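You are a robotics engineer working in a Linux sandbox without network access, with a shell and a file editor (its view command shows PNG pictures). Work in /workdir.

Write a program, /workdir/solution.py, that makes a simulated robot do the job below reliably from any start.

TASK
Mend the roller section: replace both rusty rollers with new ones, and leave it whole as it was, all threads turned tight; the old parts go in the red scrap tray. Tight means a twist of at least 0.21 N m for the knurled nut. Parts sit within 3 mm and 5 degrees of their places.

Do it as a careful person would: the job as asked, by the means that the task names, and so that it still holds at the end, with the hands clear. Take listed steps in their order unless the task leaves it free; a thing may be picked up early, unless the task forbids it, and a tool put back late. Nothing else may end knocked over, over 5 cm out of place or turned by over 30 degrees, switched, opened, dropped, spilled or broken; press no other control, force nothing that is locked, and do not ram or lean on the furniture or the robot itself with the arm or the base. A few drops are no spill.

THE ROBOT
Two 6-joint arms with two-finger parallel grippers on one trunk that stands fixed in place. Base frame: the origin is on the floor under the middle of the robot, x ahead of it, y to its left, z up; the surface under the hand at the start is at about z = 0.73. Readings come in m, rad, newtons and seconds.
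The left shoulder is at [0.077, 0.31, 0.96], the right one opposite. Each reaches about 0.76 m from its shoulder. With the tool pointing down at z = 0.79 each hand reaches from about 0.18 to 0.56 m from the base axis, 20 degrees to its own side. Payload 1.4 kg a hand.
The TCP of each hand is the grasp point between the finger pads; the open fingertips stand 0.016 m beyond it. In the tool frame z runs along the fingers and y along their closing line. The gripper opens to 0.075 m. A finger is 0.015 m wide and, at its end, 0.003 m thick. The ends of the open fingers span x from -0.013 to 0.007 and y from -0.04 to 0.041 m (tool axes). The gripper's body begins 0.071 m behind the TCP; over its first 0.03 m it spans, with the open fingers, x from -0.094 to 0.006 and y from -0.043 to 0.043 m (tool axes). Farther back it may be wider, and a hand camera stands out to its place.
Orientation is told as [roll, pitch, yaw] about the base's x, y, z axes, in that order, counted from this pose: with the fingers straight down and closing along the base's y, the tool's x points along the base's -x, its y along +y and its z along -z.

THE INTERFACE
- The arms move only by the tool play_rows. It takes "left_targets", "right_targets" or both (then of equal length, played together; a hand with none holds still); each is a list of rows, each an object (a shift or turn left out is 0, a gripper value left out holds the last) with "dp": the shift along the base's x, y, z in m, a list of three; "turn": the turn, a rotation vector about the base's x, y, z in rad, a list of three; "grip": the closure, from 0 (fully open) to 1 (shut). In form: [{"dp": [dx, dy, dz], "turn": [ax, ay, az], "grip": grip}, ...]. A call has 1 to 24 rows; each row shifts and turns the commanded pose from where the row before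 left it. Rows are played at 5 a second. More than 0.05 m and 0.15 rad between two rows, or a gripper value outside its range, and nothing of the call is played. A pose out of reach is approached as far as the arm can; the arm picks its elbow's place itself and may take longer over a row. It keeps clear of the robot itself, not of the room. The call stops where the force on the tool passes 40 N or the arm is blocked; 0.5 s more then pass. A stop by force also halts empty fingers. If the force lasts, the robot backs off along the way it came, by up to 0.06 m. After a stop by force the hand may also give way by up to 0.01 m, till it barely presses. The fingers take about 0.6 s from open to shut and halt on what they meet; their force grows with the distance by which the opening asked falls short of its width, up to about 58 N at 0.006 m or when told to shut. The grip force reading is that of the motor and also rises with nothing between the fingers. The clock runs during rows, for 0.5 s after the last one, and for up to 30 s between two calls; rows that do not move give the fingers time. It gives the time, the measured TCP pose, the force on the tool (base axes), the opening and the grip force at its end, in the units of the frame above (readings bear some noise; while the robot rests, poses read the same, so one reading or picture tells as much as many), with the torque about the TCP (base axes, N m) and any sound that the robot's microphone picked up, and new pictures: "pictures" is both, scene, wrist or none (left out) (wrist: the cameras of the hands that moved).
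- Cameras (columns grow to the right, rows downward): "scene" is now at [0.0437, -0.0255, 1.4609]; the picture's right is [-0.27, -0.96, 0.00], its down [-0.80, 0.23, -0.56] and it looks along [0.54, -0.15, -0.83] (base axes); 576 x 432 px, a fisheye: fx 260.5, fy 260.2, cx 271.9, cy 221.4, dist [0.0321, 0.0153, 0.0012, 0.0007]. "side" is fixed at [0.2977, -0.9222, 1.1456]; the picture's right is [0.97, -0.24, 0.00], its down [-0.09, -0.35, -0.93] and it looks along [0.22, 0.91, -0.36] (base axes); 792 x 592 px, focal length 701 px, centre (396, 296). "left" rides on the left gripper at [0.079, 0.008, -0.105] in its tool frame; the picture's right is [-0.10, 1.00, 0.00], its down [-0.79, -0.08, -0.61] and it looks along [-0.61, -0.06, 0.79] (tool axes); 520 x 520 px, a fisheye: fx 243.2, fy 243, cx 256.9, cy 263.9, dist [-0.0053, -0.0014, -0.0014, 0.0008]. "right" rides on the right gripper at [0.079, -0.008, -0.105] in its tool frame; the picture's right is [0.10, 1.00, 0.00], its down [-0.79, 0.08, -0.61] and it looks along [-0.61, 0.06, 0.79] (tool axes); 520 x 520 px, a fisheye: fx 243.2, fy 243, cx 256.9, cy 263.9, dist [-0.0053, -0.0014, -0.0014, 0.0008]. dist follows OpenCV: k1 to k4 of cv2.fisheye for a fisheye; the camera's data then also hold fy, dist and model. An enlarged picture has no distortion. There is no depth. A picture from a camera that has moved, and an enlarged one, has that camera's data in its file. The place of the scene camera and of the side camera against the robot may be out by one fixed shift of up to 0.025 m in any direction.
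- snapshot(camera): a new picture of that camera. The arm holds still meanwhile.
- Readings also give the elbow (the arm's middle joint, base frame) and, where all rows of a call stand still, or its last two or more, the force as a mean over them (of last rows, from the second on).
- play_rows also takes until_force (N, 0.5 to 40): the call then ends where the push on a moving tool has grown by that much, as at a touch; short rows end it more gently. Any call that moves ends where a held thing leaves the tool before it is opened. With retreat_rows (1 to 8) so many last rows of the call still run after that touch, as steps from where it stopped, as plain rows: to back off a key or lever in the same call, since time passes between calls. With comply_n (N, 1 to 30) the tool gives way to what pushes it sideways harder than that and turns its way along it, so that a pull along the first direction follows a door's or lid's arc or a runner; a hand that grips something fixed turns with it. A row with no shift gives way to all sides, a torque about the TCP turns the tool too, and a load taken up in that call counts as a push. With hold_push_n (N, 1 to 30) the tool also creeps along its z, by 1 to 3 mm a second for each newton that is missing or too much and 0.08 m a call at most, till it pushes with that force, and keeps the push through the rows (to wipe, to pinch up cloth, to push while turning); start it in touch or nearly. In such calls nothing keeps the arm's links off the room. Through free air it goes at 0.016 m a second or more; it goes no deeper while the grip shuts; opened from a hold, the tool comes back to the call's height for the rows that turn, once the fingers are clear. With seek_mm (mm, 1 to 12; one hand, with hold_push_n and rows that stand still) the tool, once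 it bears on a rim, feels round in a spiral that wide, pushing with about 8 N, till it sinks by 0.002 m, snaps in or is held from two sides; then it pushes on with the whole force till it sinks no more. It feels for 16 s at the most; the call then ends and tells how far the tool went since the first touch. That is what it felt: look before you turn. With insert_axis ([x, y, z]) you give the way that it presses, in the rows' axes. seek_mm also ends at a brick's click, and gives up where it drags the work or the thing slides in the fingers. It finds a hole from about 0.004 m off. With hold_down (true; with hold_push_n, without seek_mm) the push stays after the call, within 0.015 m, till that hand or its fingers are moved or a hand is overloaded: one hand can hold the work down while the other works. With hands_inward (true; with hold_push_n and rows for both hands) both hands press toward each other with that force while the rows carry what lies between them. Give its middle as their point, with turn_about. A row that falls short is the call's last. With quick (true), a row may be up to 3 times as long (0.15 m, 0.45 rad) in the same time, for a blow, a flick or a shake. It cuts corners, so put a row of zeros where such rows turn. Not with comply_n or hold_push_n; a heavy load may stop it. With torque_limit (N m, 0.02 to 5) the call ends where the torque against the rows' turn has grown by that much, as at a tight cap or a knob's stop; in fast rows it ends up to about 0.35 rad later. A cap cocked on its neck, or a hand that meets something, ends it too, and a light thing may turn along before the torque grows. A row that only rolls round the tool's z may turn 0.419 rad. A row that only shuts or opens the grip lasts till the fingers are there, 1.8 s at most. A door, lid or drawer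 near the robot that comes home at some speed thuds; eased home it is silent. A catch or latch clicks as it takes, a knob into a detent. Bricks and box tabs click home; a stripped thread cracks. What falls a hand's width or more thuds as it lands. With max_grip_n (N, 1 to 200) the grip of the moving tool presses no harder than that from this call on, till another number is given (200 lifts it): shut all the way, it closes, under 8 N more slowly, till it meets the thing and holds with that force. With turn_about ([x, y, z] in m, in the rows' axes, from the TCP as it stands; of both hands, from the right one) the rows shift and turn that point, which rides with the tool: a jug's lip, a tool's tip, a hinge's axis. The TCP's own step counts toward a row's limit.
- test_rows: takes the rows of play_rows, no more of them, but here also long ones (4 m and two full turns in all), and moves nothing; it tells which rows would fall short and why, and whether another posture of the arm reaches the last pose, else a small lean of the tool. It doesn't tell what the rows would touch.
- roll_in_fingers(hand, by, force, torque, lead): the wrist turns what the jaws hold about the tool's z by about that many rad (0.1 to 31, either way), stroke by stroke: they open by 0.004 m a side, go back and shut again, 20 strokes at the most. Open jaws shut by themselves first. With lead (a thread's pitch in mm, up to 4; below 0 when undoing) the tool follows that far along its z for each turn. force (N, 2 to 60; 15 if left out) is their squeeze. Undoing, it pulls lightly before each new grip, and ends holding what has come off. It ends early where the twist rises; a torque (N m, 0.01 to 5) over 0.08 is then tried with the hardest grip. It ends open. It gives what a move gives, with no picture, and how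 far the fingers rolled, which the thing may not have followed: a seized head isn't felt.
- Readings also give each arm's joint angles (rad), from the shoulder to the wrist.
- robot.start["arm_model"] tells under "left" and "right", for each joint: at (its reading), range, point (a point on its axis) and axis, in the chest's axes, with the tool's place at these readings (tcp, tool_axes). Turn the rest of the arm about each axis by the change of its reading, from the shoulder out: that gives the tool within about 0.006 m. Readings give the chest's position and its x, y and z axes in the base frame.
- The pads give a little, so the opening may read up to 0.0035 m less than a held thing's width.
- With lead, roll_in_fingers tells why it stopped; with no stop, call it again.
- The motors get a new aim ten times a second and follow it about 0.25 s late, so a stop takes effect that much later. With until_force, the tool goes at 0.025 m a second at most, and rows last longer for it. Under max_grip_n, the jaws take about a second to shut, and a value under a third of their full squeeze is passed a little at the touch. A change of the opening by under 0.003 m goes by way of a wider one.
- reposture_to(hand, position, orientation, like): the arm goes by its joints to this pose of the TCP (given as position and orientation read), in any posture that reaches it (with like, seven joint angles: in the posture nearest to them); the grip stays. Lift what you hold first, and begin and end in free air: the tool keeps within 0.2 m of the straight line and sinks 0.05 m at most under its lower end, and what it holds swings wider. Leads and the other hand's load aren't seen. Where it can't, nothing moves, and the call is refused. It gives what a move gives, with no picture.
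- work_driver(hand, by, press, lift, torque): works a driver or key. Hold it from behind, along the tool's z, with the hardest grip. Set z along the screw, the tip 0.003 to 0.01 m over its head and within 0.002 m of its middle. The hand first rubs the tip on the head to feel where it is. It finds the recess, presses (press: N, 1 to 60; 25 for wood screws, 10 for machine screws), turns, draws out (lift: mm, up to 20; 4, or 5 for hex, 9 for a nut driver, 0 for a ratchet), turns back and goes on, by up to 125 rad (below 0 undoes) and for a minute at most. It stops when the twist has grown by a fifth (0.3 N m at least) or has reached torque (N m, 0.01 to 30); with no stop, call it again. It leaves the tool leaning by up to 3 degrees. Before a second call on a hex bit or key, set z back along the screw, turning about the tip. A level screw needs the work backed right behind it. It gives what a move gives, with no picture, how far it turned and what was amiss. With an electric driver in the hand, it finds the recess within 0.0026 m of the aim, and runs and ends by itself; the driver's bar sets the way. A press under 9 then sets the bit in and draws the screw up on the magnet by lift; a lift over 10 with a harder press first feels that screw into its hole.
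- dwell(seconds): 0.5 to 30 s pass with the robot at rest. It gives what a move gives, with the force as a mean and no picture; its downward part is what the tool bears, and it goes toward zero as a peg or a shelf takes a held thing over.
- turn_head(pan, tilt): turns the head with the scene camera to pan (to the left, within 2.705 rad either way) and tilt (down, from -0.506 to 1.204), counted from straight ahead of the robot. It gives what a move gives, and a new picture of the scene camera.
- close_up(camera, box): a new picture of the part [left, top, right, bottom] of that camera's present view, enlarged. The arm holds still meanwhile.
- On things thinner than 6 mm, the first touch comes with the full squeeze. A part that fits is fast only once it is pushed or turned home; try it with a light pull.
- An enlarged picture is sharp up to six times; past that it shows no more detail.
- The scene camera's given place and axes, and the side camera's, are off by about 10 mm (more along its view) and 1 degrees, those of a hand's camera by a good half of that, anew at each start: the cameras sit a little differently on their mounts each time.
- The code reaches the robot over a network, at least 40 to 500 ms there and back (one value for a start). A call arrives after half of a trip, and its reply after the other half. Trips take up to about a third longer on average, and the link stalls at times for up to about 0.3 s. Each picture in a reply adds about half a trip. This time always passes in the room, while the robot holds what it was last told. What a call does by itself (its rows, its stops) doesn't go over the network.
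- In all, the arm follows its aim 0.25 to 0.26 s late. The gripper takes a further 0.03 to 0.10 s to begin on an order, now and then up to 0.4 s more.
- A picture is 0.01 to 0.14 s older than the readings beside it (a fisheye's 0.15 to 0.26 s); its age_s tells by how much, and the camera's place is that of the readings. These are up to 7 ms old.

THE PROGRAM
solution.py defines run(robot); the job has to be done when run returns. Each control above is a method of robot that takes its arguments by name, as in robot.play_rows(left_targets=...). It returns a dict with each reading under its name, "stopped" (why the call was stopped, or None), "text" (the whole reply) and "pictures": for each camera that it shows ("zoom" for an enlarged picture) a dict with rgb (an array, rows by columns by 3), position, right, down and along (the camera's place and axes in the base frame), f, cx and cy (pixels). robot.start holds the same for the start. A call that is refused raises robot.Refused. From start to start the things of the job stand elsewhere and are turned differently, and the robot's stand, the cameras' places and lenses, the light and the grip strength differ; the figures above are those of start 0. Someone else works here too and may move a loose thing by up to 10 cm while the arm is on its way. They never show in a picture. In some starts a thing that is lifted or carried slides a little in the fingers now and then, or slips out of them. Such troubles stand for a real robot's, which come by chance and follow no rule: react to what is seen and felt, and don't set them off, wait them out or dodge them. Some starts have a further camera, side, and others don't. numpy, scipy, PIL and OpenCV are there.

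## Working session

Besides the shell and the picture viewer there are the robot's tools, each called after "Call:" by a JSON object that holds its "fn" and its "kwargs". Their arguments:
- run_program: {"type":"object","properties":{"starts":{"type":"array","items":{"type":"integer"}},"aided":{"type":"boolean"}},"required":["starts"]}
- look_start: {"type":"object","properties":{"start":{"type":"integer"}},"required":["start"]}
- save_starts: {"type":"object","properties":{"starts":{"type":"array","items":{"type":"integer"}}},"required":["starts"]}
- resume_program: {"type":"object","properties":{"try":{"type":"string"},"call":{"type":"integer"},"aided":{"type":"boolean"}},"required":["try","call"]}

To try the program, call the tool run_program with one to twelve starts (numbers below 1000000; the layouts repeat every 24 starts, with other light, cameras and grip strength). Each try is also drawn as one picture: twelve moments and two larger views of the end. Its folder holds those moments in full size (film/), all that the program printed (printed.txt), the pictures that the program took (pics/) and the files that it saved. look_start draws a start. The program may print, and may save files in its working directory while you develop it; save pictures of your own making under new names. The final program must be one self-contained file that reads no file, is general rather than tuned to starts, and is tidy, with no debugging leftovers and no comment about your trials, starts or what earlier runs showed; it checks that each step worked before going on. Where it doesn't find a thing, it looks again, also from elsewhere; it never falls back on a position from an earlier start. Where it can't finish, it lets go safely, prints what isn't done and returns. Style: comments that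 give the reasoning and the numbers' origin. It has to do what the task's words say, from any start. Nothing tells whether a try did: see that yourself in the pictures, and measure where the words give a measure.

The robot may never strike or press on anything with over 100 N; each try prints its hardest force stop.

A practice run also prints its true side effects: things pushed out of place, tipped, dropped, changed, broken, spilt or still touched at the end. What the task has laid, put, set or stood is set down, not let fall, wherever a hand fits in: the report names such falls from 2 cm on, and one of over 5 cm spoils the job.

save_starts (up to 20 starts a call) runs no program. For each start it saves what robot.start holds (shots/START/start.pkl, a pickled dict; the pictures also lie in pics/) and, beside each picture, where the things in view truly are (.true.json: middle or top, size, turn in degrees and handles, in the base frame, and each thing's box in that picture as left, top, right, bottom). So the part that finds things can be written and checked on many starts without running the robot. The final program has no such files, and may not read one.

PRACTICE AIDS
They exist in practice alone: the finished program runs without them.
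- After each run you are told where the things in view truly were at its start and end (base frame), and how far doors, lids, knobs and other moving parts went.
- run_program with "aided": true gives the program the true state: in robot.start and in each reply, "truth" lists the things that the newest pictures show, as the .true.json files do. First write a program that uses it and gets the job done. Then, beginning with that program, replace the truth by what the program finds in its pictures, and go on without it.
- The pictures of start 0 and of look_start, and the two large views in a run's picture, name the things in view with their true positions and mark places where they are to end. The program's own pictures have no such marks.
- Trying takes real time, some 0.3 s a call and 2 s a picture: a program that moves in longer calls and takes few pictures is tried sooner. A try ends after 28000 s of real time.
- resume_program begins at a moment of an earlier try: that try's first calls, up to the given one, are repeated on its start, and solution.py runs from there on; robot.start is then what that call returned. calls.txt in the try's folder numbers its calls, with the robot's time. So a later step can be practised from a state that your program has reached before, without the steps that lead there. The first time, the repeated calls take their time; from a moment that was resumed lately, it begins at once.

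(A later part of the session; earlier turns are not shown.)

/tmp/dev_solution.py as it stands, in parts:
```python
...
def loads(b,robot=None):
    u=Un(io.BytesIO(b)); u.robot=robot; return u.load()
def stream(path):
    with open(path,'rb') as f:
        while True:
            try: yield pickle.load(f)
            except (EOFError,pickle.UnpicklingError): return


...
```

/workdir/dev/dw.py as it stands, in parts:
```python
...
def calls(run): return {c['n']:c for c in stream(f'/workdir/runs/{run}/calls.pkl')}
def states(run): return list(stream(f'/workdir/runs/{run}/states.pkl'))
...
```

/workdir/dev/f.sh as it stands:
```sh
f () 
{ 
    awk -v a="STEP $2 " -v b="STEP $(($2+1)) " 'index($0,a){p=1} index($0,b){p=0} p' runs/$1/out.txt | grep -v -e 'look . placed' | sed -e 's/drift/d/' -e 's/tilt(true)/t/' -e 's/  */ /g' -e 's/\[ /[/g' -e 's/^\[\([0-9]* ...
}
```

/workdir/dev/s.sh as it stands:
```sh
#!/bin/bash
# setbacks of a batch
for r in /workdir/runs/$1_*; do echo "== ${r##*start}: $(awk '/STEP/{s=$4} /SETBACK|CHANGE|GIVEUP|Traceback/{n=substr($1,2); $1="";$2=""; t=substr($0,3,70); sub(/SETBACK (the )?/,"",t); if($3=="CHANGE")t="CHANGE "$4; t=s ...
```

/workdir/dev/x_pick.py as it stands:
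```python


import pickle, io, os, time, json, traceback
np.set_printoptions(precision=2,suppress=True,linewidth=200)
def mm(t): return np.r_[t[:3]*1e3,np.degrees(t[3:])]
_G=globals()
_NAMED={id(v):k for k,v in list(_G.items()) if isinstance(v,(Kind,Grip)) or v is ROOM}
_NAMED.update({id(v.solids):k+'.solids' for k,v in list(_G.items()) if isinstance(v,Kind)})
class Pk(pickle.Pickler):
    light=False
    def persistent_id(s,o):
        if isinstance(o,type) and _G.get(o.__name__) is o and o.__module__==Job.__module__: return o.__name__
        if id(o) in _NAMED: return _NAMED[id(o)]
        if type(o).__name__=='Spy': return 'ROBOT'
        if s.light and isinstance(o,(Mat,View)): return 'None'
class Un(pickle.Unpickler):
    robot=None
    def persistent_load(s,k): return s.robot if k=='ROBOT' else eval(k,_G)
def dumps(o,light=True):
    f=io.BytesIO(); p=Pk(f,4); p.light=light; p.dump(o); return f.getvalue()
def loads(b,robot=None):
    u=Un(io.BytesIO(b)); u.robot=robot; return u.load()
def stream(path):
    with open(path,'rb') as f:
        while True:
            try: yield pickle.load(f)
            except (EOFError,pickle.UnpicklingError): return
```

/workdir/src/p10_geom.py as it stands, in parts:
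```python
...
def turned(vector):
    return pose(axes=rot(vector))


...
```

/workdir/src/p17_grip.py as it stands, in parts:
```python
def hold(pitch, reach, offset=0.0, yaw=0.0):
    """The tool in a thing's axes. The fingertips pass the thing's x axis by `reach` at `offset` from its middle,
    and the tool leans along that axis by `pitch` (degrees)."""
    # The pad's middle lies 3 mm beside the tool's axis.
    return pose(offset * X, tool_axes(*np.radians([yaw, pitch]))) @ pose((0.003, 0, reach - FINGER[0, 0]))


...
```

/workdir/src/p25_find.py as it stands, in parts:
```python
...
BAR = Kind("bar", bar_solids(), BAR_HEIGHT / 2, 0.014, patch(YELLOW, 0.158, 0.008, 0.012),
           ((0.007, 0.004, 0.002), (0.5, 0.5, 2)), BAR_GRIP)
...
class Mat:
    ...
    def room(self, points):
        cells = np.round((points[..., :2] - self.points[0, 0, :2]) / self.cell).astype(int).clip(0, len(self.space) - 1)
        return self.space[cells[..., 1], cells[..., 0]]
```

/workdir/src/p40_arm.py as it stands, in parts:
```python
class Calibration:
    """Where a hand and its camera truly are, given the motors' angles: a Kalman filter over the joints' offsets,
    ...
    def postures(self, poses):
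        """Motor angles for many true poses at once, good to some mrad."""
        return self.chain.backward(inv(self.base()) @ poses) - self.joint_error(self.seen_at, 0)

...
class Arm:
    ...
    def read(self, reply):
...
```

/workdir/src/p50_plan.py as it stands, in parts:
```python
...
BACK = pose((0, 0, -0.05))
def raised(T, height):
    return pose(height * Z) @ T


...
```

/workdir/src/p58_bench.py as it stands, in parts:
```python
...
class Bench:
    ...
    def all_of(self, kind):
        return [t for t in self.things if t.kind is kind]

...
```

Call:
{"fn": "run_program", "kwargs": {"starts": [28,52,24,35,46,40], "aided": true}}

```text
start 28: the program ran to its end; ended at 913 s after 227 calls; force stops 0; side effects: none; picture: runs/024_start28/film.png
truly, at the start (base frame, m): steel roller middle [0.436, 0.272, 0.75], turned -73.0 degrees; steel roller middle [0.545, -0.105, 0.774], turned -90.0 degrees; steel roller middle [0.417, 0.062, 0.75], turned 93.0 degrees; steel roller middle [0.545, -0.245, 0.774], turned -90.0 degrees; guide bar middle [0.452, -0.14, 0.789], turned -90.0 degrees; guide bar middle [0.638, -0.14, 0.789], turned -90.0 degrees; knurled nut middle [0.452, -0.14, 0.808], turned -90.0 degrees; knurled nut middle [0.638, -0.14, 0.808], turned -90.0 degrees; rusty roller middle [0.545, -0.035, 0.774], turned -90.0 degrees; rusty roller middle [0.545, -0.175, 0.774], turned -90.0 degrees; red scrap tray top [0.515, -0.475, 0.733], turned -90.0 degrees; roller cradle middle [0.515, 0.18, 0.74], turned -90.0 degrees; scrap tray middle [0.515, -0.475, 0.752], turned -90.0 degrees
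truly, at the end (base frame, m): steel roller middle [0.436, 0.272, 0.75], turned -73.0 degrees; steel roller middle [0.545, -0.105, 0.774], turned -90.0 degrees; steel roller middle [0.417, 0.062, 0.75], turned 93.0 degrees; steel roller middle [0.545, -0.245, 0.774], turned -90.0 degrees; guide bar middle [0.452, -0.14, 0.789], turned -90.0 degrees; guide bar middle [0.638, -0.14, 0.789], turned -90.0 degrees; knurled nut middle [0.452, -0.14, 0.808], turned -90.0 degrees; knurled nut middle [0.51, -0.353, 0.74], turned -111.0 degrees; rusty roller middle [0.545, -0.035, 0.774], turned -90.0 degrees; rusty roller middle [0.545, -0.175, 0.774], turned -90.0 degrees; leaflet middle [0.82, -0.115, 0.863], turned -80.0 degrees; scrap tray middle [0.515, -0.475, 0.752], turned -90.0 degrees; roller cradle middle [0.515, 0.18, 0.74], turned -90.0 degrees; brown mailer right front ear middle [0.363, 0.885, 0.731], turned to -0.0 degrees (shut 90.0, open 0.0); spare reflector middle [0.495, 0.685, 0.739], turned 10.0 degrees
truly, parts that move: brown mailer right inner wall turns from 90 (shut) to 0 (open) degrees: 0 at the start, 0 to 0 on the way, 0 at the end; brown mailer right front ear turns from 90 (shut) to 0 (open) degrees: -0 at the start, -0 to -0 on the way, -0 at the end; brown mailer right wall top turns from 90 (shut) to 0 (open) degrees: 0 at the start, 0 to 0 on the way, 0 at the end
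GIVEUP take the nuts off stopped in row 11 (right hand): the held thing left the tool; the commanded pose is now the measured one

start 52: the program ran to its end; ended at 814 s after 194 calls; force stops 0; side effects: rr bar1 is still touched; picture: runs/024_start52/film.png
truly, at the start (base frame, m): steel roller middle [0.436, 0.271, 0.75], turned -73.0 degrees; steel roller middle [0.545, -0.105, 0.774], turned -90.0 degrees; steel roller middle [0.417, 0.061, 0.75], turned 93.0 degrees; steel roller middle [0.545, -0.245, 0.774], turned -90.0 degrees; guide bar middle [0.452, -0.14, 0.789], turned -90.0 degrees; guide bar middle [0.638, -0.14, 0.789], turned -90.0 degrees; knurled nut middle [0.452, -0.14, 0.808], turned -90.0 degrees; knurled nut middle [0.638, -0.14, 0.808], turned -90.0 degrees; rusty roller middle [0.545, -0.035, 0.774], turned -90.0 degrees; rusty roller middle [0.545, -0.175, 0.774], turned -90.0 degrees; red scrap tray top [0.515, -0.475, 0.733], turned -90.0 degrees; roller cradle middle [0.515, 0.18, 0.74], turned -90.0 degrees; scrap tray middle [0.515, -0.475, 0.752], turned -90.0 degrees
truly, at the end (base frame, m): steel roller middle [0.436, 0.271, 0.75], turned -73.0 degrees; steel roller middle [0.545, -0.105, 0.774], turned -90.0 degrees; steel roller middle [0.417, 0.061, 0.75], turned 93.0 degrees; steel roller middle [0.545, -0.245, 0.774], turned -90.0 degrees; guide bar middle [0.452, -0.14, 0.789], turned -90.0 degrees; guide bar middle [0.638, -0.14, 0.789], turned -90.0 degrees; knurled nut middle [0.452, -0.14, 0.808], turned -90.0 degrees; knurled nut middle [0.525, -0.343, 0.74], turned -81.0 degrees; rusty roller middle [0.545, -0.035, 0.774], turned -90.0 degrees; rusty roller middle [0.545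, -0.175, 0.774], turned -90.0 degrees; leaflet middle [0.82, -0.116, 0.863], turned -80.0 degrees; scrap tray middle [0.515, -0.475, 0.752], turned -90.0 degrees; roller cradle middle [0.515, 0.18, 0.74], turned -90.0 degrees; brown mailer right front ear middle [0.363, 0.885, 0.731], turned to -0.0 degrees (shut 90.0, open 0.0)
truly, parts that move: brown mailer right front ear turns from 90 (shut) to 0 (open) degrees: -0 at the start, -0 to -0 on the way, -0 at the end; brown mailer right inner wall turns from 90 (shut) to 0 (open) degrees: 0 at the start, 0 to 0 on the way, 0 at the end; brown mailer right wall top turns from 90 (shut) to 0 (open) degrees: 0 at the start, 0 to 0 on the way, 0 at the end
GIVEUP take the nuts off the fingers did not close on the bar

start 24: the program ran to its end; ended at 768 s after 180 calls; force stops 0; side effects: none; picture: runs/024_start24/film.png
truly, at the start (base frame, m): steel roller middle [0.521, 0.363, 0.75], turned -90.0 degrees; steel roller middle [0.495, -0.055, 0.774], turned -90.0 degrees; steel roller middle [0.502, 0.174, 0.758], turned -125.0 degrees; steel roller middle [0.495, -0.195, 0.774], turned -90.0 degrees; guide bar middle [0.402, -0.09, 0.789], turned -90.0 degrees; guide bar middle [0.588, -0.09, 0.789], turned -90.0 degrees; knurled nut middle [0.402, -0.09, 0.808], turned -90.0 degrees; knurled nut middle [0.588, -0.09, 0.808], turned -90.0 degrees; rusty roller middle [0.495, 0.015, 0.774], turned -90.0 degrees; rusty roller middle [0.495, -0.125, 0.774], turned -90.0 degrees; red scrap tray top [0.465, -0.425, 0.733], turned -90.0 degrees; roller cradle middle [0.523, 0.204, 0.74], turned -125.0 degrees; scrap tray middle [0.465, -0.425, 0.752], turned -90.0 degrees
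truly, at the end (base frame, m): steel roller middle [0.521, 0.363, 0.75], turned -90.0 degrees; steel roller middle [0.495, -0.055, 0.774], turned -90.0 degrees; steel roller middle [0.502, 0.174, 0.758], turned -125.0 degrees; steel roller middle [0.495, -0.195, 0.774], turned -90.0 degrees; guide bar middle [0.402, -0.09, 0.789], turned -90.0 degrees; guide bar middle [0.588, -0.09, 0.789], turned -90.0 degrees; knurled nut middle [0.402, -0.09, 0.808], turned -90.0 degrees; knurled nut middle [0.51, -0.294, 0.74], turned -119.0 degrees; rusty roller middle [0.495, 0.015, 0.774], turned -90.0 degrees; rusty roller middle [0.494, -0.125, 0.774], turned -90.0 degrees; red scrap tray top [0.465, -0.425, 0.733], turned -90.0 degrees; leaflet middle [0.747, -0.168, 0.863], turned -82.0 degrees; roller cradle middle [0.523, 0.204, 0.74], turned -125.0 degrees; scrap tray middle [0.465, -0.425, 0.752], turned -90.0 degrees; spare reflector middle [0.445, 0.735, 0.739], turned 10.0 degrees
truly, parts that move: brown mailer right front ear turns from 90 (shut) to 0 (open) degrees: -0 at the start, -0 to -0 on the way, -0 at the end; brown mailer right inner wall turns from 90 (shut) to 0 (open) degrees: 0 at the start, 0 to 0 on the way, 0 at the end
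GIVEUP take the nuts off the fingers did not get around the bar

start 35: the program ran to its end; ended at 740 s after 233 calls; force stops 0; side effects: none; picture: runs/024_start35/film.png
truly, at the start (base frame, m): steel roller middle [0.379, 0.374, 0.75], turned -77.0 degrees; steel roller middle [0.445, -0.055, 0.774], turned -90.0 degrees; steel roller middle [0.325, 0.117, 0.75], turned -106.0 degrees; steel roller middle [0.445, -0.195, 0.774], turned -90.0 degrees; guide bar middle [0.352, -0.09, 0.789], turned -90.0 degrees; guide bar middle [0.538, -0.09, 0.789], turned -90.0 degrees; knurled nut middle [0.352, -0.09, 0.808], turned -90.0 degrees; knurled nut middle [0.538, -0.09, 0.808], turned -90.0 degrees; rusty roller middle [0.445, 0.015, 0.774], turned -90.0 degrees; rusty roller middle [0.445, -0.125, 0.774], turned -90.0 degrees; red scrap tray top [0.415, -0.425, 0.733], turned -90.0 degrees; roller cradle middle [0.415, 0.23, 0.74], turned -90.0 degrees; scrap tray middle [0.415, -0.425, 0.752], turned -90.0 degrees
truly, at the end (base frame, m): steel roller middle [0.379, 0.374, 0.75], turned -77.0 degrees; steel roller middle [0.445, -0.055, 0.774], turned -90.0 degrees; steel roller middle [0.325, 0.117, 0.75], turned -106.0 degrees; steel roller middle [0.445, -0.195, 0.774], turned -90.0 degrees; guide bar middle [0.352, -0.09, 0.789], turned -90.0 degrees; guide bar middle [0.494, -0.097, 0.803], turned -91.0 degrees; knurled nut middle [0.352, -0.09, 0.808], turned -90.0 degrees; knurled nut middle [0.496, -0.293, 0.74], turned -88.0 degrees; rusty roller middle [0.445, 0.015, 0.774], turned -90.0 degrees; rusty roller middle [0.445, -0.125, 0.774], turned -90.0 degrees; red scrap tray top [0.415, -0.425, 0.733],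 turned -90.0 degrees; roller cradle middle [0.415, 0.23, 0.74], turned -90.0 degrees; scrap tray middle [0.415, -0.425, 0.752], turned -90.0 degrees; divider middle [0.435, -0.855, 0.786], turned -90.0 degrees; leaflet middle [0.732, -0.067, 0.863], turned -91.0 degrees
truly, parts that move: brown mailer right inner wall turns from 90 (shut) to 0 (open) degrees: 0 at the start, 0 to 0 on the way, 0 at the end; brown mailer right front ear turns from 90 (shut) to 0 (open) degrees: -0 at the start, -0 to -0 on the way, -0 at the end; brown mailer right wall top turns from 90 (shut) to 0 (open) degrees: 0 at the start, 0 to 0 on the way, 0 at the end
GIVEUP take the nuts off a bar could not be found

start 46: the program ran to its end; ended at 1713 s after 626 calls; force stops 0; side effects: none; picture: runs/024_start46/film.png
truly, at the start (base frame, m): steel roller middle [0.452, 0.361, 0.758], turned -90.0 degrees; steel roller middle [0.495, -0.005, 0.774], turned -90.0 degrees; steel roller middle [0.585, 0.233, 0.752], turned 40.0 degrees; steel roller middle [0.495, -0.145, 0.774], turned -90.0 degrees; guide bar middle [0.402, -0.04, 0.789], turned -90.0 degrees; guide bar middle [0.588, -0.04, 0.789], turned -90.0 degrees; knurled nut middle [0.402, -0.04, 0.808], turned -90.0 degrees; knurled nut middle [0.588, -0.04, 0.808], turned -90.0 degrees; rusty roller middle [0.495, 0.065, 0.774], turned -90.0 degrees; rusty roller middle [0.495, -0.075, 0.774], turned -90.0 degrees; red scrap tray top [0.465, -0.375, 0.733], turned -90.0 degrees; roller cradle middle [0.452, 0.325, 0.74], turned -90.0 degrees; scrap tray middle [0.465, -0.375, 0.752], turned -90.0 degrees
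truly, at the end (base frame, m): steel roller middle [0.452, 0.361, 0.758], turned -90.0 degrees; steel roller middle [0.495, -0.005, 0.774], turned -90.0 degrees; steel roller middle [0.585, 0.233, 0.752], turned 40.0 degrees; steel roller middle [0.495, -0.145, 0.774], turned -90.0 degrees; guide bar middle [0.402, -0.04, 0.789], turned -90.0 degrees; guide bar middle [0.588, -0.04, 0.789], turned -90.0 degrees; knurled nut middle [0.402, -0.04, 0.808], turned -90.0 degrees; knurled nut middle [0.378, 0.179, 0.74], turned -82.0 degrees; rusty roller middle [0.495, 0.065, 0.774], turned -90.0 degrees; rusty roller middle [0.495, -0.075, 0.774], turned -90.0 degrees; red scrap tray top [0.465, -0.375, 0.733], turned -90.0 degrees; leaflet middle [0.779, -0.116, 0.863], turned -101.0 degrees; scrap tray middle [0.465, -0.375, 0.752], turned -90.0 degrees; spare reflector middle [0.445, 0.785, 0.739], turned 10.0 degrees

start 40: the program ran to its end; ended at 924 s after 315 calls; force stops 0; side effects: none; picture: runs/024_start40/film.png
truly, at the start (base frame, m): steel roller middle [0.418, 0.34, 0.758], turned -101.0 degrees; steel roller middle [0.495, -0.005, 0.774], turned -90.0 degrees; steel roller middle [0.428, 0.265, 0.758], turned -102.0 degrees; steel roller middle [0.495, -0.145, 0.774], turned -90.0 degrees; guide bar middle [0.402, -0.04, 0.789], turned -90.0 degrees; guide bar middle [0.588, -0.04, 0.789], turned -90.0 degrees; knurled nut middle [0.402, -0.04, 0.808], turned -90.0 degrees; knurled nut middle [0.588, -0.04, 0.808], turned -90.0 degrees; rusty roller middle [0.495, 0.065, 0.774], turned -90.0 degrees; rusty roller middle [0.495, -0.075, 0.774], turned -90.0 degrees; red scrap tray top [0.465, -0.375, 0.733],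 turned -90.0 degrees; roller cradle middle [0.411, 0.304, 0.74], turned -101.0 degrees; scrap tray middle [0.465, -0.375, 0.752], turned -90.0 degrees
truly, at the end (base frame, m): steel roller middle [0.418, 0.34, 0.758], turned -101.0 degrees; steel roller middle [0.495, -0.005, 0.774], turned -90.0 degrees; steel roller middle [0.428, 0.265, 0.758], turned -102.0 degrees; steel roller middle [0.495, -0.145, 0.774], turned -90.0 degrees; guide bar middle [0.402, -0.04, 0.789], turned -90.0 degrees; guide bar middle [0.588, -0.04, 0.789], turned -90.0 degrees; knurled nut middle [0.402, -0.04, 0.808], turned -90.0 degrees; knurled nut middle [0.391, 0.179, 0.74], turned -53.0 degrees; rusty roller middle [0.495, 0.065, 0.774], turned -90.0 degrees; rusty roller middle [0.494, -0.075, 0.774], turned -90.0 degrees; leaflet middle [0.78, 0.08, 0.863], turned -87.0 degrees; scrap tray middle [0.465, -0.375, 0.752], turned -90.0 degrees; spare reflector middle [0.445, 0.785, 0.739], turned 10.0 degrees; roller cradle middle [0.411, 0.304, 0.74], turned -101.0 degrees
```

```bash
cd /workdir; dev/s.sh 024; . dev/f.sh; for r in 28 52 24; do echo "=== $r"; f 024_start$r 8 | head -28; done
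```

```text
== 24:  | s8@122 fingers did not close on the bar | s8@128 fingers did not get around the bar | s8@140 fingers did not close on the bar++ | s8@165 fingers did not get around the bar | s8@172 fingers did not close on the bar | s8@180 fingers did not get around the bar | s8@180 GIVEUP take the nuts off the fingers did n
== 28:  | s8@134 stopped in row 9 (right hand): the held th | s8@146 stopped in row 11 (right hand): the held t | s8@163 stopped in row 8 (right hand): the held th | s8@178 fingers did not close on the bar+ | s8@201 stopped in row 10 (right hand): the held t | s8@212 stopped in row 11 (right hand): the held t+ | s8@227 GIVEUP take the nuts off stopped in row 11
== 35:  | s7@72 fingers lost the nut | s9@191 bar did not find its seat | s9@198 stopped in row 8 (right hand): the arm was | s9@233 GIVEUP take the nuts off a bar could not b
== 40:  | s7@96 nut does not show in the fingers as it sho | s10@156 fingers did not get around the bar+ | s11@257 bar did not find its seat
== 46:  | s7@110 nut does not show in the fingers as it sho | s9@184 bar did not find its seat+ | s10@270 fingers did not close on the bar+ | s11@345 bar did not find its seat++ | s12@460 fingers did not close on the bar | s13@521 bar did not find its seat++
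== 52:  | s7@112 nut does not show in the fingers as it sho | s8@130 fingers did not close on the bar++++ | s8@174 fingers did not get around the bar | s8@184 stopped in row 11 (right hand): the held t | s8@194 fingers did not close on the bar | s8@194 GIVEUP take the nuts off the fingers did n
=== 28
126 STEP 8 park
126 plan bar[r off-10 p32 t-17]
132 reach True [-2.9 -0.7 -1.6 -0.2 0.1 0.1]
134 ! stopped in row 9 (right hand): the held thing left the tool; the commanded pose is now the measured one [('stopped in r
134 SETBACK stopped in row 9 (right hand): the held thing left the tool; the commanded pose is now the
136 SEARCH bar
140 found [93.6 -0.3 58. 89.8 -0.1] err [0.6 -0.3 -1. ] yaw 89.8 t 0.0
140 plan bar[r off-10 p24 t-18]
142 locate bar 77 [93.6 -1.4 57.6 89.9 -0.1] moved [-0. -1.1 -0.4 0. -0. 0. ] err [0.6 -1.4 -1.4] yaw 89.9 t 0.0
144 reach True [0.6 -0.4 0.6 -0. -0.1 0. ]
146 ! stopped in row 11 (right hand): the held thing left the tool; the commanded pose is now the measured one [('stopped in 
146 SETBACK stopped in row 11 (right hand): the held thing left the tool; the commanded pose is now th
154 SEARCH bar
157 found [93.5 -0.3 59.4 89.7 -0. ] err [0.5 -0.3 0.4] yaw 89.7 t 0.0
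157 plan bar[r off3 p0 t20]
159 locate bar 96 [93.7 0.2 58.2 89.7 -0. ] moved [0.3 0.5 -1.3 -0. 0. 0.1] err [0.7 0.2 -0.8] yaw 89.7 t 0.0
161 reach True [0.6 1.2 0.6 -0.1 -0.1 0.1]
163 ! stopped in row 8 (right hand): the held thing left the tool; the commanded pose is now the measured one [('stopped in r
163 SETBACK stopped in row 8 (right hand): the held thing left the tool; the commanded pose is now the
170 SEARCH bar
173 found [92.7 -0.2 58.8 90. 0.1] err [-0.3 -0.2 -0.2] yaw 90.0 t 0.0
173 plan bar[r off-16 p44 t-18]
175 locate bar 83 [93. -0.1 58.5 -90. 0.1] moved [0.3 0.1 -0.3 0. 0. 0. ] err [-0. -0.1 -0.5] yaw -90.0 t 0.0
177 reach True [0.8 -0.5 0.5 0.1 0.2 -0.1]
178 SETBACK the fingers did not close on the bar
181 plan bar[r off-80 p24 t-17]
183 locate bar 95 [93.5 -0.4 58.1 -90. 0. ] moved [0.6 -0.4 -0.4 -0. 0. 0. ] err [0.5 -0.4 -0.9] yaw -90.0 t 0.0
188 reach True [1.2 0.6 2.7 -0.2 -0.3 0.1]
=== 52
124 STEP 8 park
124 plan bar[r off-16 p44 t-15]
129 reach True [1.3 -0. 0.9 -0.6 -0.4 -0.1]
130 SETBACK the fingers did not close on the bar
134 plan bar[r off-8 p24 t-17]
140 reach True [0.3 0.4 4.4 -0. -0.2 -0. ]
141 SETBACK the fingers did not close on the bar
145 plan bar[r off-10 p32 t-17]
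150 reach True [2.8 -0.9 2.6 0.1 -0.6 0. ]
151 SETBACK the fingers did not close on the bar
154 plan bar[r off-80 p24 t-17]
157 reach True [0.2 -1.5 0.6 -0.3 -0.1 -0.3]
158 SETBACK the fingers did not close on the bar
161 plan bar[r off3 p-0 t20]
167 reach True [-0.2 0. 0.8 0.2 -0.4 0.3]
168 SETBACK the fingers did not close on the bar
171 plan bar[r off-67 p-0 t17]
174 SETBACK the fingers did not get around the bar
176 plan bar[r off-10 p32 t-17]
182 reach True [-1.8 0.1 0.1 -0.3 0.4 0.1]
184 ! stopped in row 11 (right hand): the held thing left the tool; the commanded pose is now the measured one [('stopped in 
184 SETBACK stopped in row 11 (right hand): the held thing left the tool; the commanded pose is now th
186 SEARCH bar
190 found [93.1 -0.1 58.7 90. -0.1] err [0.1 -0.1 -0.3] yaw 90.0 t 0.0
190 plan bar[r off-76 p12 t-18]
192 locate bar 85 [93.4 -0.9 58.1 89.8 -0.1] moved [0.3 -0.8 -0.6 -0.1 -0. -0.1] err [0.4 -0.9 -0.9] yaw 89.8 t 0.0
193 reach True [-1. -1. -0.4 -0.2 -0. 0. ]
194 SETBACK the fingers did not close on the bar
=== 24
116 STEP 8 park
116 plan bar[r off-16 p44 t-5]
121 reach True [0.2 -0.5 0.1 0.2 -0.1 -0.2]
122 SETBACK the fingers did not close on the bar
125 plan bar[r off-16 p44 t-5]
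128 SETBACK the fingers did not get around the bar
130 plan bar[r off-0 p12 t8]
139 reach True [-0.3 1.2 0.5 0.1 0.2 -0. ]
140 SETBACK the fingers did not close on the bar
143 plan bar[r off-16 p44 t-5]
148 reach True [-0.5 -0.5 -0.7 -0.2 0.6 -0. ]
149 SETBACK the fingers did not close on the bar
153 plan bar[r off-82 p32 t-5]
156 reach True [0.6 0.6 -0.8 0.1 -0. 0.2]
157 SETBACK the fingers did not close on the bar
160 plan bar[r off-0 p12 t8]
165 SETBACK the fingers did not get around the bar
167 plan bar[r off-70 p12 t5]
171 reach True [-0.9 0.1 -0.3 0. 0.2 -0.1]
172 SETBACK the fingers did not close on the bar
175 plan bar[r off-10 p24 t-10]
180 SETBACK the fingers did not get around the bar
180 GIVEUP take the nuts off the fingers did not get around the bar
```

```bash
cd /workdir; cat > /tmp/t2.py <<'E'
import sys
exec(open('/workdir/dev/dw.py').read())
run=sys.argv[1]; a,b=map(int,sys.argv[2:4])
for c in stream(f'/workdir/runs/{run}/calls.pkl'):
    if a<=c['n']<=b:
        r=c['r']; n='right' if 'right_targets' in c['args'] or c['name']!='play_rows' else 'left'
        if len(sys.argv)>4: n=sys.argv[4]
        rows=c['args'].get(n+'_targets',[])
        if n+'_position' in r: print(c['n'],c['name'][:5],len(rows),rows[-1].get('grip') if rows else '',c['args'].get('max_grip_n'),'t',r['time'],'w',r[n+'_grip_width'],'G',r[n+'_gripper_force'],'F',r[n+'_contact_force'],r[n+'_position'],(r.get('stopped') or '')[:40])
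E
python3 /tmp/t2.py 024_start28 131 136; python3 /tmp/t2.py 024_start52 128 134; python3 /tmp/t2.py 024_start24 120 128; python3 /tmp/t2.py 024_start24 138 142
```

```text
131 play_ 11 None 200 t 489.6 w 0.036 G 0.1 F [-0.2, 0.0, 1.4] [0.632, -0.1554, 0.7947] 
132 play_ 10 None 200 t 492.4 w 0.036 G 0.0 F [0.4, 1.1, 1.9] [0.631, -0.1545, 0.7936] 
133 play_ 3 1.0 12 t 493.9 w 0.0195 G 8.0 F [3.8, -0.9, 3.3] [0.6331, -0.152, 0.7951] 
134 play_ 11 None 12 t 496.3 w 0.0056 G 0.0 F [-1.1, 0.6, 0.4] [0.6423, -0.152, 0.8514] stopped in row 9 (right hand): the held 
135 dwell 0  None t 497.5 w 0.0 G 14.9 F [0.6, 0.2, 0.4] [0.6412, -0.1519, 0.85] 
136 dwell 0  None t 498.7 w 0.0 G 14.8 F [1.4, -0.2, 1.8] [0.6411, -0.1519, 0.8497] 
128 play_ 11 None 200 t 480.6 w 0.0358 G 0.1 F [-2.5, -0.9, 0.7] [0.638, -0.1545, 0.803] 
129 play_ 11 None 200 t 483.5 w 0.0358 G 0.1 F [-0.6, 0.2, 0.9] [0.6344, -0.1587, 0.7978] 
130 play_ 3 1.0 12 t 484.9 w 0.0208 G 0.0 F [2.2, -0.3, 0.4] [0.6335, -0.1568, 0.7976] 
131 dwell 0  None t 486.0 w 0.0183 G 13.6 F [-2.7, 0.8, 2.1] [0.6356, -0.1567, 0.7982] 
132 dwell 0  None t 487.3 w 0.0183 G 12.9 F [-2.0, 0.1, 1.1] [0.6356, -0.1567, 0.7983] 
133 play_ 3 0.516 200 t 488.6 w 0.0358 G 0.1 F [1.2, 0.1, 0.1] [0.6347, -0.1565, 0.7984] 
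134 play_ 11 None 200 t 491.5 w 0.0358 G 0.0 F [1.6, 1.7, -1.0] [0.621, -0.1939, 0.8241] 
120 play_ 11 None 200 t 428.2 w 0.0359 G 0.1 F [-0.5, 1.8, 1.0] [0.5869, -0.1433, 0.8357] 
121 play_ 10 None 200 t 430.8 w 0.0359 G 0.0 F [0.8, -0.9, 1.3] [0.5893, -0.1071, 0.8007] 
122 play_ 3 1.0 12 t 431.9 w 0.021 G 0.1 F [-4.4, 0.2, -0.3] [0.5901, -0.1089, 0.8009] 
123 dwell 0  None t 433.0 w 0.0164 G 7.5 F [-4.4, -0.7, -0.5] [0.5898, -0.1089, 0.8011] 
124 play_ 3 0.5413333333333333 200 t 434.2 w 0.0343 G 0.1 F [-2.8, 0.5, 0.1] [0.5899, -0.1094, 0.8012] 
125 play_ 10 None 200 t 436.8 w 0.0343 G 0.1 F [2.2, 0.4, -1.1] [0.5856, -0.1437, 0.8356] 
126 play_ 11 0.52 200 t 469.5 w 0.0362 G 0.0 F [0.4, 1.9, 1.0] [0.5857, -0.1448, 0.8352] 
128 play_ 10 None 200 t 472.7 w 0.0362 G 0.1 F [-6.3, -0.1, -0.2] [0.5943, -0.1048, 0.8079] 
138 play_ 10 None 200 t 528.9 w 0.0362 G 0.2 F [-3.2, -1.2, 1.3] [0.5871, -0.0931, 0.8086] 
139 play_ 10 None 200 t 531.6 w 0.0362 G 0.0 F [-3.6, -0.7, 0.5] [0.588, -0.0928, 0.805] 
140 play_ 3 1.0 12 t 532.8 w 0.0211 G 0.0 F [-4.6, 0.0, 0.1] [0.5881, -0.0914, 0.8055] 
141 dwell 0  None t 533.9 w 0.0169 G 9.6 F [-4.3, -0.9, -0.4] [0.5889, -0.0912, 0.8055] 
142 play_ 3 0.5346666666666666 200 t 535.0 w 0.0346 G 0.1 F [-3.2, 0.2, -0.1] [0.59, -0.0909, 0.8078] 
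```

```bash
cd /workdir; cat > /tmp/t3.py <<'E'
import sys
exec(open('/workdir/dev/dw.py').read())
for run in ('024_start28','024_start52','024_start24','024_start46','024_start40'):
    st=[s for s in stream(f'/workdir/runs/{run}/states.pkl') if s['what']=='look']
    job=loads(st[min(len(st)-1,13)]['job'],None); arm=job.arms[0]; bar=job.all_of(BAR)[1]; bar.T=bar.home
    x=arm.cal.x; print(run,'bar',bar.T[:3,3].round(4),'base',(x[Calibration.BASE]*1e3).round(0),'off',(x[Calibration.OFFSET]*1e3).round(0),'sag',(x[Calibration.SAG]*1e3).round(1))
    if run.endswith('28'): print('links',np.round(arm.chain.links,4),'straight',arm.chain.straight,'base',arm.chain.base,'wrist',arm.chain.wrist, arm.chain.range.round(2).tolist())
    for pitch in (12,32,44):
      out=[]
      for what in (0,1,2):
        best=99
        for yaw in (0,180):
          for r in np.arange(-30,30,0.5):
            T=bar.T@turned(X*np.radians(r))@hold(pitch,0.004-pitch/8000,0,yaw); T=(T,raised(T,0.042),T@BACK)[what]
            if arm.chain.room(arm.cal.postures(T[None])).min()>0.05: best=min(best,abs(r))
        out.append(best)
      print('  pitch',pitch,out)
E
python3 /tmp/t3.py
```

```text
024_start28 bar [ 0.63 -0.16  0.79] base [-20.  -6.   2.   2.  -2. -11.] off [-10. -14.   9. -56.  -5. -70.] sag [ 0.   1.3 -0.3  4.8 10.5  0. ]
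links [0.04+0.02j 0.26+0.j   0.24-0.06j 0.07+0.j  ] straight 0.24001616154699917 base [ 0.06 -0.3   0.92] wrist [-0.04  0.   -0.17] [[-2.58, 3.02], [-1.54, 2.06], [0.03, 3.05], [-1.54, 1.54], [0.03, 3.11], [-2.06, 2.06]]
  pitch 12 [np.float64(18.5), np.float64(20.5), np.float64(17.0)]
  pitch 32 [np.float64(14.5), np.float64(16.5), np.float64(13.5)]
  pitch 44 [np.float64(14.0), np.float64(15.5), np.float64(13.5)]
024_start52 bar [ 0.64 -0.16  0.79] base [-11.  -7.   1.   1.  -3. -10.] off [ -4. -13.  13. -60.  -6. -76.] sag [0.  0.9 0.  2.1 5.8 0. ]
  pitch 12 [np.float64(18.5), np.float64(20.5), np.float64(17.0)]
  pitch 32 [np.float64(14.5), np.float64(16.5), np.float64(13.5)]
  pitch 44 [np.float64(14.0), np.float64(15.5), np.float64(13.5)]
024_start24 bar [ 0.58 -0.09  0.79] base [-20.   5.   2.  -2.  -0.   1.] off [  5.  -5.   7. -50.  25.   3.] sag [ 0.   0.8 -1.3  6.7 -0.2  0. ]
  pitch 12 [np.float64(11.5), np.float64(13.5), np.float64(11.0)]
  pitch 32 [np.float64(5.0), np.float64(6.5), np.float64(5.0)]
  pitch 44 [np.float64(2.0), np.float64(3.5), np.float64(2.5)]
024_start46 bar [ 0.59 -0.04  0.79] base [ -5.   6.   0.  -5. -12.  -3.] off [ -3. -10.  22. -23.  21.  21.] sag [ 0.   1.  -0.5  3.9 -1.2  0. ]
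  pitch 12 [np.float64(14.5), np.float64(16.5), np.float64(13.0)]
  pitch 32 [np.float64(5.5), np.float64(7.5), np.float64(5.0)]
  pitch 44 [np.float64(1.0), np.float64(3.0), np.float64(1.0)]
024_start40 bar [ 0.58 -0.04  0.79] base [ 2.  9.  5. -8. -7. -9.] off [  -9.  -14.   45.   20.  -16. -101.] sag [ 0.   1.8 -1.1 -5.1  7.8  0. ]
  pitch 12 [np.float64(11.0), np.float64(13.0), np.float64(10.0)]
  pitch 32 [np.float64(2.0), np.float64(4.0), np.float64(2.0)]
  pitch 44 [np.float64(0.0), np.float64(0.0), np.float64(0.0)]
```

```bash
cd /workdir; . dev/f.sh; W=118; f 024_start35 9 | head -34; f 024_start40 9; f 024_start40 11 | head -40
```

```text
144 STEP 9 seat
144 plan bar[r off-3 p20 t0]
146 locate bar 61/61/20/19/0/0 [-206. -125. 8.6 89.9 0.6] moved [1.5 -1.1 -0.4 -0.1 -0. 0.2] err [0. -1. -0.4] yaw 89.
147 reach True [0.4 0.2 -1.2 0.1 -0.3 -0.4]
151 grasp bar 47/50/54 w 15.9 [-206.8 -125. 50.8 88.6 0.4] slid [0.3 0.6 1.3 -1.3 -0.2 0.7] err [-0.8 -1. 0.8] yaw -89
154 grasp bar 57/69/76 w 15.9 [94.1 0.3 110.7 -89.8 1.7] slid [-1.5 0.4 3.9 -1.3 1.6 -0.3] err [5.1 0.3 -5.3] yaw -89.
156 dab 30 aim [0.3 0. -0. ] d [0. 0. 0.] at [-0.1 1.5 0. ] h 32.5 tilt 0.2 F [-6.0, -1.4, -3.3]
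159 dab 30 aim [0.5 -0.6 0. ] d [-0.3 1.1 0. ] at [1.1 -2.7 -0.1] h 33.2 tilt 0.8 F [-5.0, -1.5, -2.5]
162 dab 30 aim [-0.3 -0.2 0. ] d [-0. 0.2 -0. ] at [0. -2.5 0.1] h 36.0 tilt 0.5 F [-6.7, 0.1, -2.3]
165 dab 30 aim [-0.3 -0.2 0. ] d [0.1 -0.6 -0. ] at [-0.8 0.2 -0. ] h 35.1 tilt 0.3 F [-6.8, -1.9, -2.2]
168 dab 30 aim [1.7 0.3 -0. ] d [-0.1 -0.4 -0. ] at [1.7 2.1 -0.1] h 29.5 tilt 0.2 F [-5.3, -0.7, -2.1]
170 dab 10 aim [1.9 1. 0. ] d [-0.1 -0.4 -0. ] at [1.9 8.1 0.1] h 12.0 tilt 0.6 F [-9.2, -0.6, -0.8]
172 dab 10 aim [1.9 1. -0.3] d [-0.1 -0.4 0.1] at [2.7 9.2 0. ] h 13.1 tilt 0.4 F [-6.9, -1.2, -0.1]
174 dab 10 aim [1.9 1. -0.4] d [-0.1 -0.4 0.2] at [2.1 10.4 -0.2] h 13.4 tilt -0.0 F [-3.7, -1.9, 0.2]
176 dab 10 aim [1.9 1. 0.6] d [-0.1 -0.4 0.2] at [1.9 5.1 0.4] h 17.0 tilt 0.6 F [-3.0, -1.2, 0.8]
178 dab 10 aim [1.9 1. -0.7] d [-0.1 -0.4 0.2] at [1.3 7.9 -1. ] h 16.7 tilt 0.7 F [-10.2, -1.8, 1.2]
180 dab 10 aim [1.9 1. -0.5] d [-0.1 -0.4 0.1] at [1.1 7.6 -0.6] h 17.2 tilt 0.7 F [-8.0, -1.8, 0.7]
182 dab 10 aim [1.9 1. 0.9] d [-0.1 -0.4 0.1] at [2. 5.7 0.8] h 14.1 tilt 0.7 F [-5.0, -0.9, 0.0]
184 dab 10 aim [1.9 1. -0.3] d [-0.1 -0.4 0.1] at [1.8 8.7 -0.4] h 16.5 tilt 0.7 F [-9.4, -2.6, 1.6]
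187 dab 10 aim [1.9 1. 0.6] d [-0.1 -0.4 0. ] at [4.3 -2.6 0.1] h 28.6 tilt 2.0 F [-3.5, -1.7, 1.9]
191 dab 10 aim [1.9 1. 0.7] d [-0.1 -0.4 -0.1] at [4.8 -4.8 0.5] h 29.4 tilt 2.1 F [-3.7, -1.8, 2.9]
191 SETBACK the bar did not find its seat
191 lower failed [97.8 4.8 83.1 -89.5 2.1] F [-3.7, -1.8, 2.9]
197 SEARCH bar
198 ! stopped in row 8 (right hand): the arm was blocked; the commanded pose is now the measured one [('stopped in row
198 SETBACK stopped in row 8 (right hand): the arm was blocked; the commanded pose is now the measured
199 SEARCH bar
233 GIVEUP take the nuts off a bar could not be found
132 STEP 9 seat
132 plan bar[r off-16 p44 t-0]
134 locate bar 78 [11.2 -200.8 8.7 -0.6 -0.4] moved [-1. -0.2 -0.3 -0. 0.1 -0.1] err [-4.8 -2.8 -0.3] yaw 89.4 t 0.0
135 reach True [-0.9 -0.7 -0.4 -0. 0. -0.1]
139 grasp bar 77/91 w 15.5 [9.1 -201.5 48.1 -0.2 -1.1] slid [1.8 -0.8 -1.7 -0.6 0.7 0.1] err [-2.9 -2.5 1.1] yaw 89.8 
142 grasp bar 59/90 w 15.5 [89. -2.8 91.9 89.8 -0.5] slid [-0.4 0.1 0.2 -0. 0. 0. ] err [-0. -0.8 -1.1] yaw -89.2 t 0.
144 dab 30 aim [0.3 0. -0. ] d [0. 0. 0.] at [-1.1 0.2 -0. ] h 16.0 tilt -0.2 F [8.2, 2.1, -3.3]
146 dab 10 aim [-0.9 0. -0. ] d [0. 0. 0.] at [-0.3 -0.1 0.2] h 6.8 tilt -0.2 F [0.6, 0.2, -1.7]
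149 lower True [93.3 -0.5 56.9 -89.8 -0.2] F [-4.8, -0.9, -0.1]
152 locate bar 74 [93. -1.5 56.8 89.9 -0.1] moved [-0.3 -1. -0.1 0.1 0. -0.2] err [-0. -1.5 -2.2] yaw 89.9 t 0.0
186 STEP 11 seat
186 plan bar[r off-16 p44 t-0]
188 locate bar 67/66/42/34/3/18/4 [12.4 -214.8 8.7 0. -0.3] moved [-1.3 -0.5 -0.3 -0.1 0.3 0.2] err [-3.6 -2.8 -0.3] y
192 reach True [0.2 -0.1 0.7 -0.2 -0.1 0. ]
196 grasp bar 79/71/60 w 15.7 [16.1 -214.6 54.7 0.1 0.3] slid [0.4 -0.2 0.1 0.1 0.2 -0. ] err [-0.9 -2.6 0.7] yaw -89.
199 grasp bar 75/60/57 w 15.7 [91.4 -2.5 100.6 89.6 -0.2] slid [-0.3 -0. -0. -0. 0. -0. ] err [-0.6 0.5 -0.4] yaw 89.6
201 dab 30 aim [0.3 0. -0. ] d [0. 0. 0.] at [0.4 -2.2 -0. ] h 29.4 tilt 0.2 F [7.9, 2.0, -2.2]
203 dab 30 aim [0. 0.4 0. ] d [0. -1.5 0. ] at [2.6 -0.5 0.2] h 28.6 tilt 2.2 F [5.7, 0.5, 3.4]
206 dab 30 aim [-0.9 -0. -0. ] d [1.1 -1.9 0.1] at [-0.4 0. 0. ] h 28.1 tilt 2.2 F [-6.1, -1.2, -1.4]
208 dab 30 aim [-2.1 0.3 -0. ] d [1.3 -1.9 0.1] at [-0.8 0.3 0. ] h 28.0 tilt 2.1 F [-5.0, -0.4, -1.3]
210 dab 30 aim [-3.2 -0.7 -0. ] d [1.7 -1.9 0.1] at [-5.1 -1.2 -0.2] h 27.9 tilt 0.7 F [-7.0, -0.9, -1.1]
212 dab 30 aim [2.1 1. 0.1] d [1.1 -2.1 0.1] at [-0.2 1.8 0.1] h 11.1 tilt -0.5 F [4.7, 1.3, -1.8]
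214 dab 10 aim [0.3 1.6 0. ] d [1.1 -2.1 0.1] at [-0.3 2.3 0.1] h 6.1 tilt 0.2 F [1.7, 1.2, -0.9]
217 lower True [90. -0.4 57. 90. 0.1] F [1.3, -0.3, -1.0]
220 locate bar 70/43/73/80 [92.9 -3.7 60.9 -89.8 0.2] moved [2.9 -3.3 3.8 0.1 0.3 0.3] err [-0.1 -3.7 1.9] yaw -89.8 t
220 plan bar[r off-16 p44 t-1]
222 locate bar 78 [93. -1.7 59. -89.9 0.3] moved [0. 2. -1.9 0.1 0.1 -0.1] err [-0. -1.7 0. ] yaw -89.9 t 0.0
226 reach True [-1.2 -0.5 -1.6 -0.2 0.1 -0.4]
230 grasp bar 55/90 w 15.7 [91.4 -0.8 103.7 -89.6 -0.2] slid [0.5 -0.1 -0.3 0.2 0.8 -0.6] err [-0.6 -0.8 -2.3] yaw -89
232 grasp bar 54/91 w 15.7 [94.5 0.4 106.4 89.9 -0.2] slid [0. -0. -0. 0. -0. 0.] err [0.5 -0.6 -0.6] yaw 89.9 t 1.0
235 dab 30 aim [0.3 0. -0. ] d [0. 0. 0.] at [1.3 -3.6 -0. ] h 34.1 tilt 0.7 F [-3.0, 0.3, -4.7]
237 dab 30 aim [0.3 0. -0. ] d [0.7 -2.5 -0. ] at [-1.5 2.6 -0.1] h 23.2 tilt 0.1 F [-1.8, -0.1, -1.8]
239 dab 10 aim [-1. 1.3 -0. ] d [0.7 -2.5 -0. ] at [4.7 -0.6 0.3] h 36.7 tilt 3.6 F [-1.5, -0.7, 3.7]
241 dab 10 aim [-1. 1.3 -0.2] d [0.7 -2.5 0.2] at [2.7 -0.6 -0.3] h 32.5 tilt 2.1 F [1.5, -2.1, 3.7]
243 dab 10 aim [-1. 1.3 -0. ] d [0.7 -2.5 0.2] at [3.6 -0.2 0.1] h 35.2 tilt 3.1 F [-2.1, -1.4, 3.6]
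245 dab 10 aim [-1. 1.3 -0.7] d [0.7 -2.5 0.2] at [4.1 1.4 -0.7] h 35.6 tilt 3.3 F [0.0, -0.6, 5.2]
247 dab 10 aim [-1. 1.3 0.8] d [0.7 -2.5 0.2] at [4.2 -0.3 1.1] h 37.7 tilt 4.0 F [3.9, -0.4, 7.0]
249 dab 10 aim [-1. 1.3 0.6] d [0.7 -2.5 0.4] at [2.9 -0.7 0.6] h 32.8 tilt 2.2 F [0.1, -0.9, 2.9]
251 dab 10 aim [-1. 1.3 -0.2] d [0.7 -2.5 0.3] at [5. -2.3 -0.1] h 35.6 tilt 3.1 F [3.7, 0.0, 3.3]
253 dab 10 aim [-1. 1.3 -0.8] d [0.7 -2.5 0.4] at [4.2 0.8 -0.8] h 36.1 tilt 3.6 F [-5.2, -1.6, 4.2]
255 dab 10 aim [-1. 1.3 0.8] d [0.7 -2.5 0.4] at [5.6 -1.6 0.9] h 37.1 tilt 3.7 F [3.4, 0.4, 5.3]
257 dab 10 aim [-1. 1.3 -0.3] d [0.7 -2.5 0.4] at [4.8 0.1 -0.4] h 36.7 tilt 3.6 F [2.3, -0.8, 4.7]
257 SETBACK the bar did not find its seat
257 lower failed [92.9 4.8 86.5 89.6 3.6] F [2.3, -0.8, 4.7]
263 grasp bar 60/89 w 15.7 [91.4 -0.6 100.5 89.6 -0.3] slid [0.1 -0. 0. 0.2 0. 0. ] err [-0.6 -0.6 -0.5] yaw -89.4 t 0
265 dab 30 aim [0.3 0. -0. ] d [0. 0. 0.] at [-0.5 0.3 0.1] h 25.4 tilt 0.0 F [2.3, 0.5, -3.2]
267 dab 10 aim [-0.4 0.1 0. ] d [0. 0. 0.] at [-0.7 2.3 0.3] h 4.6 tilt 0.5 F [2.9, 0.2, -1.2]
270 lower True [91.3 0. 57.5 -89.6 -0. ] F [5.8, 0.6, 1.3]
273 locate bar 75 [92. -0.7 57.7 89.8 0. ] moved [0.8 -0.8 0.1 0.1 0. -0.6] err [-1. -0.7 -1.3] yaw 89.8 t 0.0
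```

```bash
cd /workdir; grep -l "seek_mm" dev/*.py dev/*/*.py 2>/dev/null; grep -l "hold_push_n" dev/*.py 2>/dev/null; grep -l -r "seek" runs/*/calls.txt 2>/dev/null | head; grep -l -r "hold_push" runs/*/calls.txt | head -3; ls dev; head -c 600 runs/024_start35/calls.txt; cat dev/t_loc.py; grep -n "^def " dev/dw.py
```

```text
dev/e7.py
dev/e7.py
b.sh
cfg.json
dw.py
e4.py
e5.py
e6.py
e7.py
e8.py
e9.py
ed.py
f.sh
jumps.py
mk.sh
mock.py
o.sh
replay.py
s.sh
src_023
t_fit.py
t_loc.py
t_map.py
t_survey.py
x_log.py
x_pick.py
x_tail.py
1 3.8 s play_rows
2 9.5 s play_rows
3 14.2 s play_rows
4 19.9 s play_rows
5 21.4 s turn_head
6 22.0 s close_up
7 22.6 s close_up
8 23.2 s close_up
9 25.3 s close_up
10 48.4 s play_rows
11 54.1 s play_rows
12 54.5 s snapshot
13 59.8 s play_rows
14 60.2 s snapshot
15 66.6 s play_rows
16 67.1 s snapshot
17 72.5 s play_rows
18 78.1 s play_rows
19 82.3 s play_rows
20 88.0 s play_rows
21 88.3 s snapshot
22 93.9 s play_rows
23 94.2 s snapshot
24 96.1 s play_rows
25 101.8 s play_rows
26 102.2 s snapshot
27 119.5 s play_rows
28 120.0 s snapshot
29 123.7 s play_rows
30 126.6 s play_rows
31 130.3 s play_# t_loc.py start:call:kind ...  : how the nearest thing of a kind fits in that picture
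exec(open('/workdir/dev/dw.py').read())
ims=[]
for a in sys.argv[2:]:
    k,n,kind=a.split(':'); run=sys.argv[1]+'_start'+k; n=int(n); kind=eval(kind)
    job,arm,v=look_at(run,n); job.mat=loads(open(f'/workdir/runs/{run}/mat.pkl','rb').read())
    t=min(job.all_of(kind),key=lambda t:np.linalg.norm(t.T[:3,3]-arm.tool[:3,3])); o=job.others(t)
    m,sh,_=fit(v,[t],o,t.T[:3,3],spread(*t.kind.doubt,t.T)); T,s2=job.sighting(v,t)
    print(a,'raw %.2f'%sh,mm(between(t.T,m@t.T)).round(0),'col %.2f'%colour_share(v,t.at(m@t.T),o),'sight %.2f'%s2,None if T is None else mm(between(t.T,T))[:3].round(0))
    im=overlay(v,[t],o,1); cv2.putText(im,a,(5,20),0,0.6,(255,255,255)); ims.append(im[:400,60:460])
cv2.imwrite('/tmp/m.png',grid(ims,min(len(ims),3)))
7:def load(path):
9:def overlay(view,traced,others=(),scale=2,crop=None):
19:def mm(t): return np.r_[t[:3]*1e3,np.degrees(t[3:])]
20:def grid(ims,n):
25:def oldlog(run): return pickle.load(open(f'/workdir/runs/{run}/log.pkl','rb'))
26:def getview(e,c=None):
28:def gettool(r,h): return pose(r[h+'_position'],Rotation.from_euler('xyz',r[h+'_orientation']).as_matrix()@DOWN)
29:def whole(F):
35:def bgr(v): return v.rgb[:,:,::-1].astype(np.uint8).copy()
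36:def truth_of(k):
42:def true_world(tt):
50:def calls(run): return {c['n']:c for c in stream(f'/workdir/runs/{run}/calls.pkl')}
51:def states(run): return list(stream(f'/workdir/runs/{run}/states.pkl'))
52:def look_at(run,n,what=None):
61:def drawmap(job,extra=(),size=520):
```

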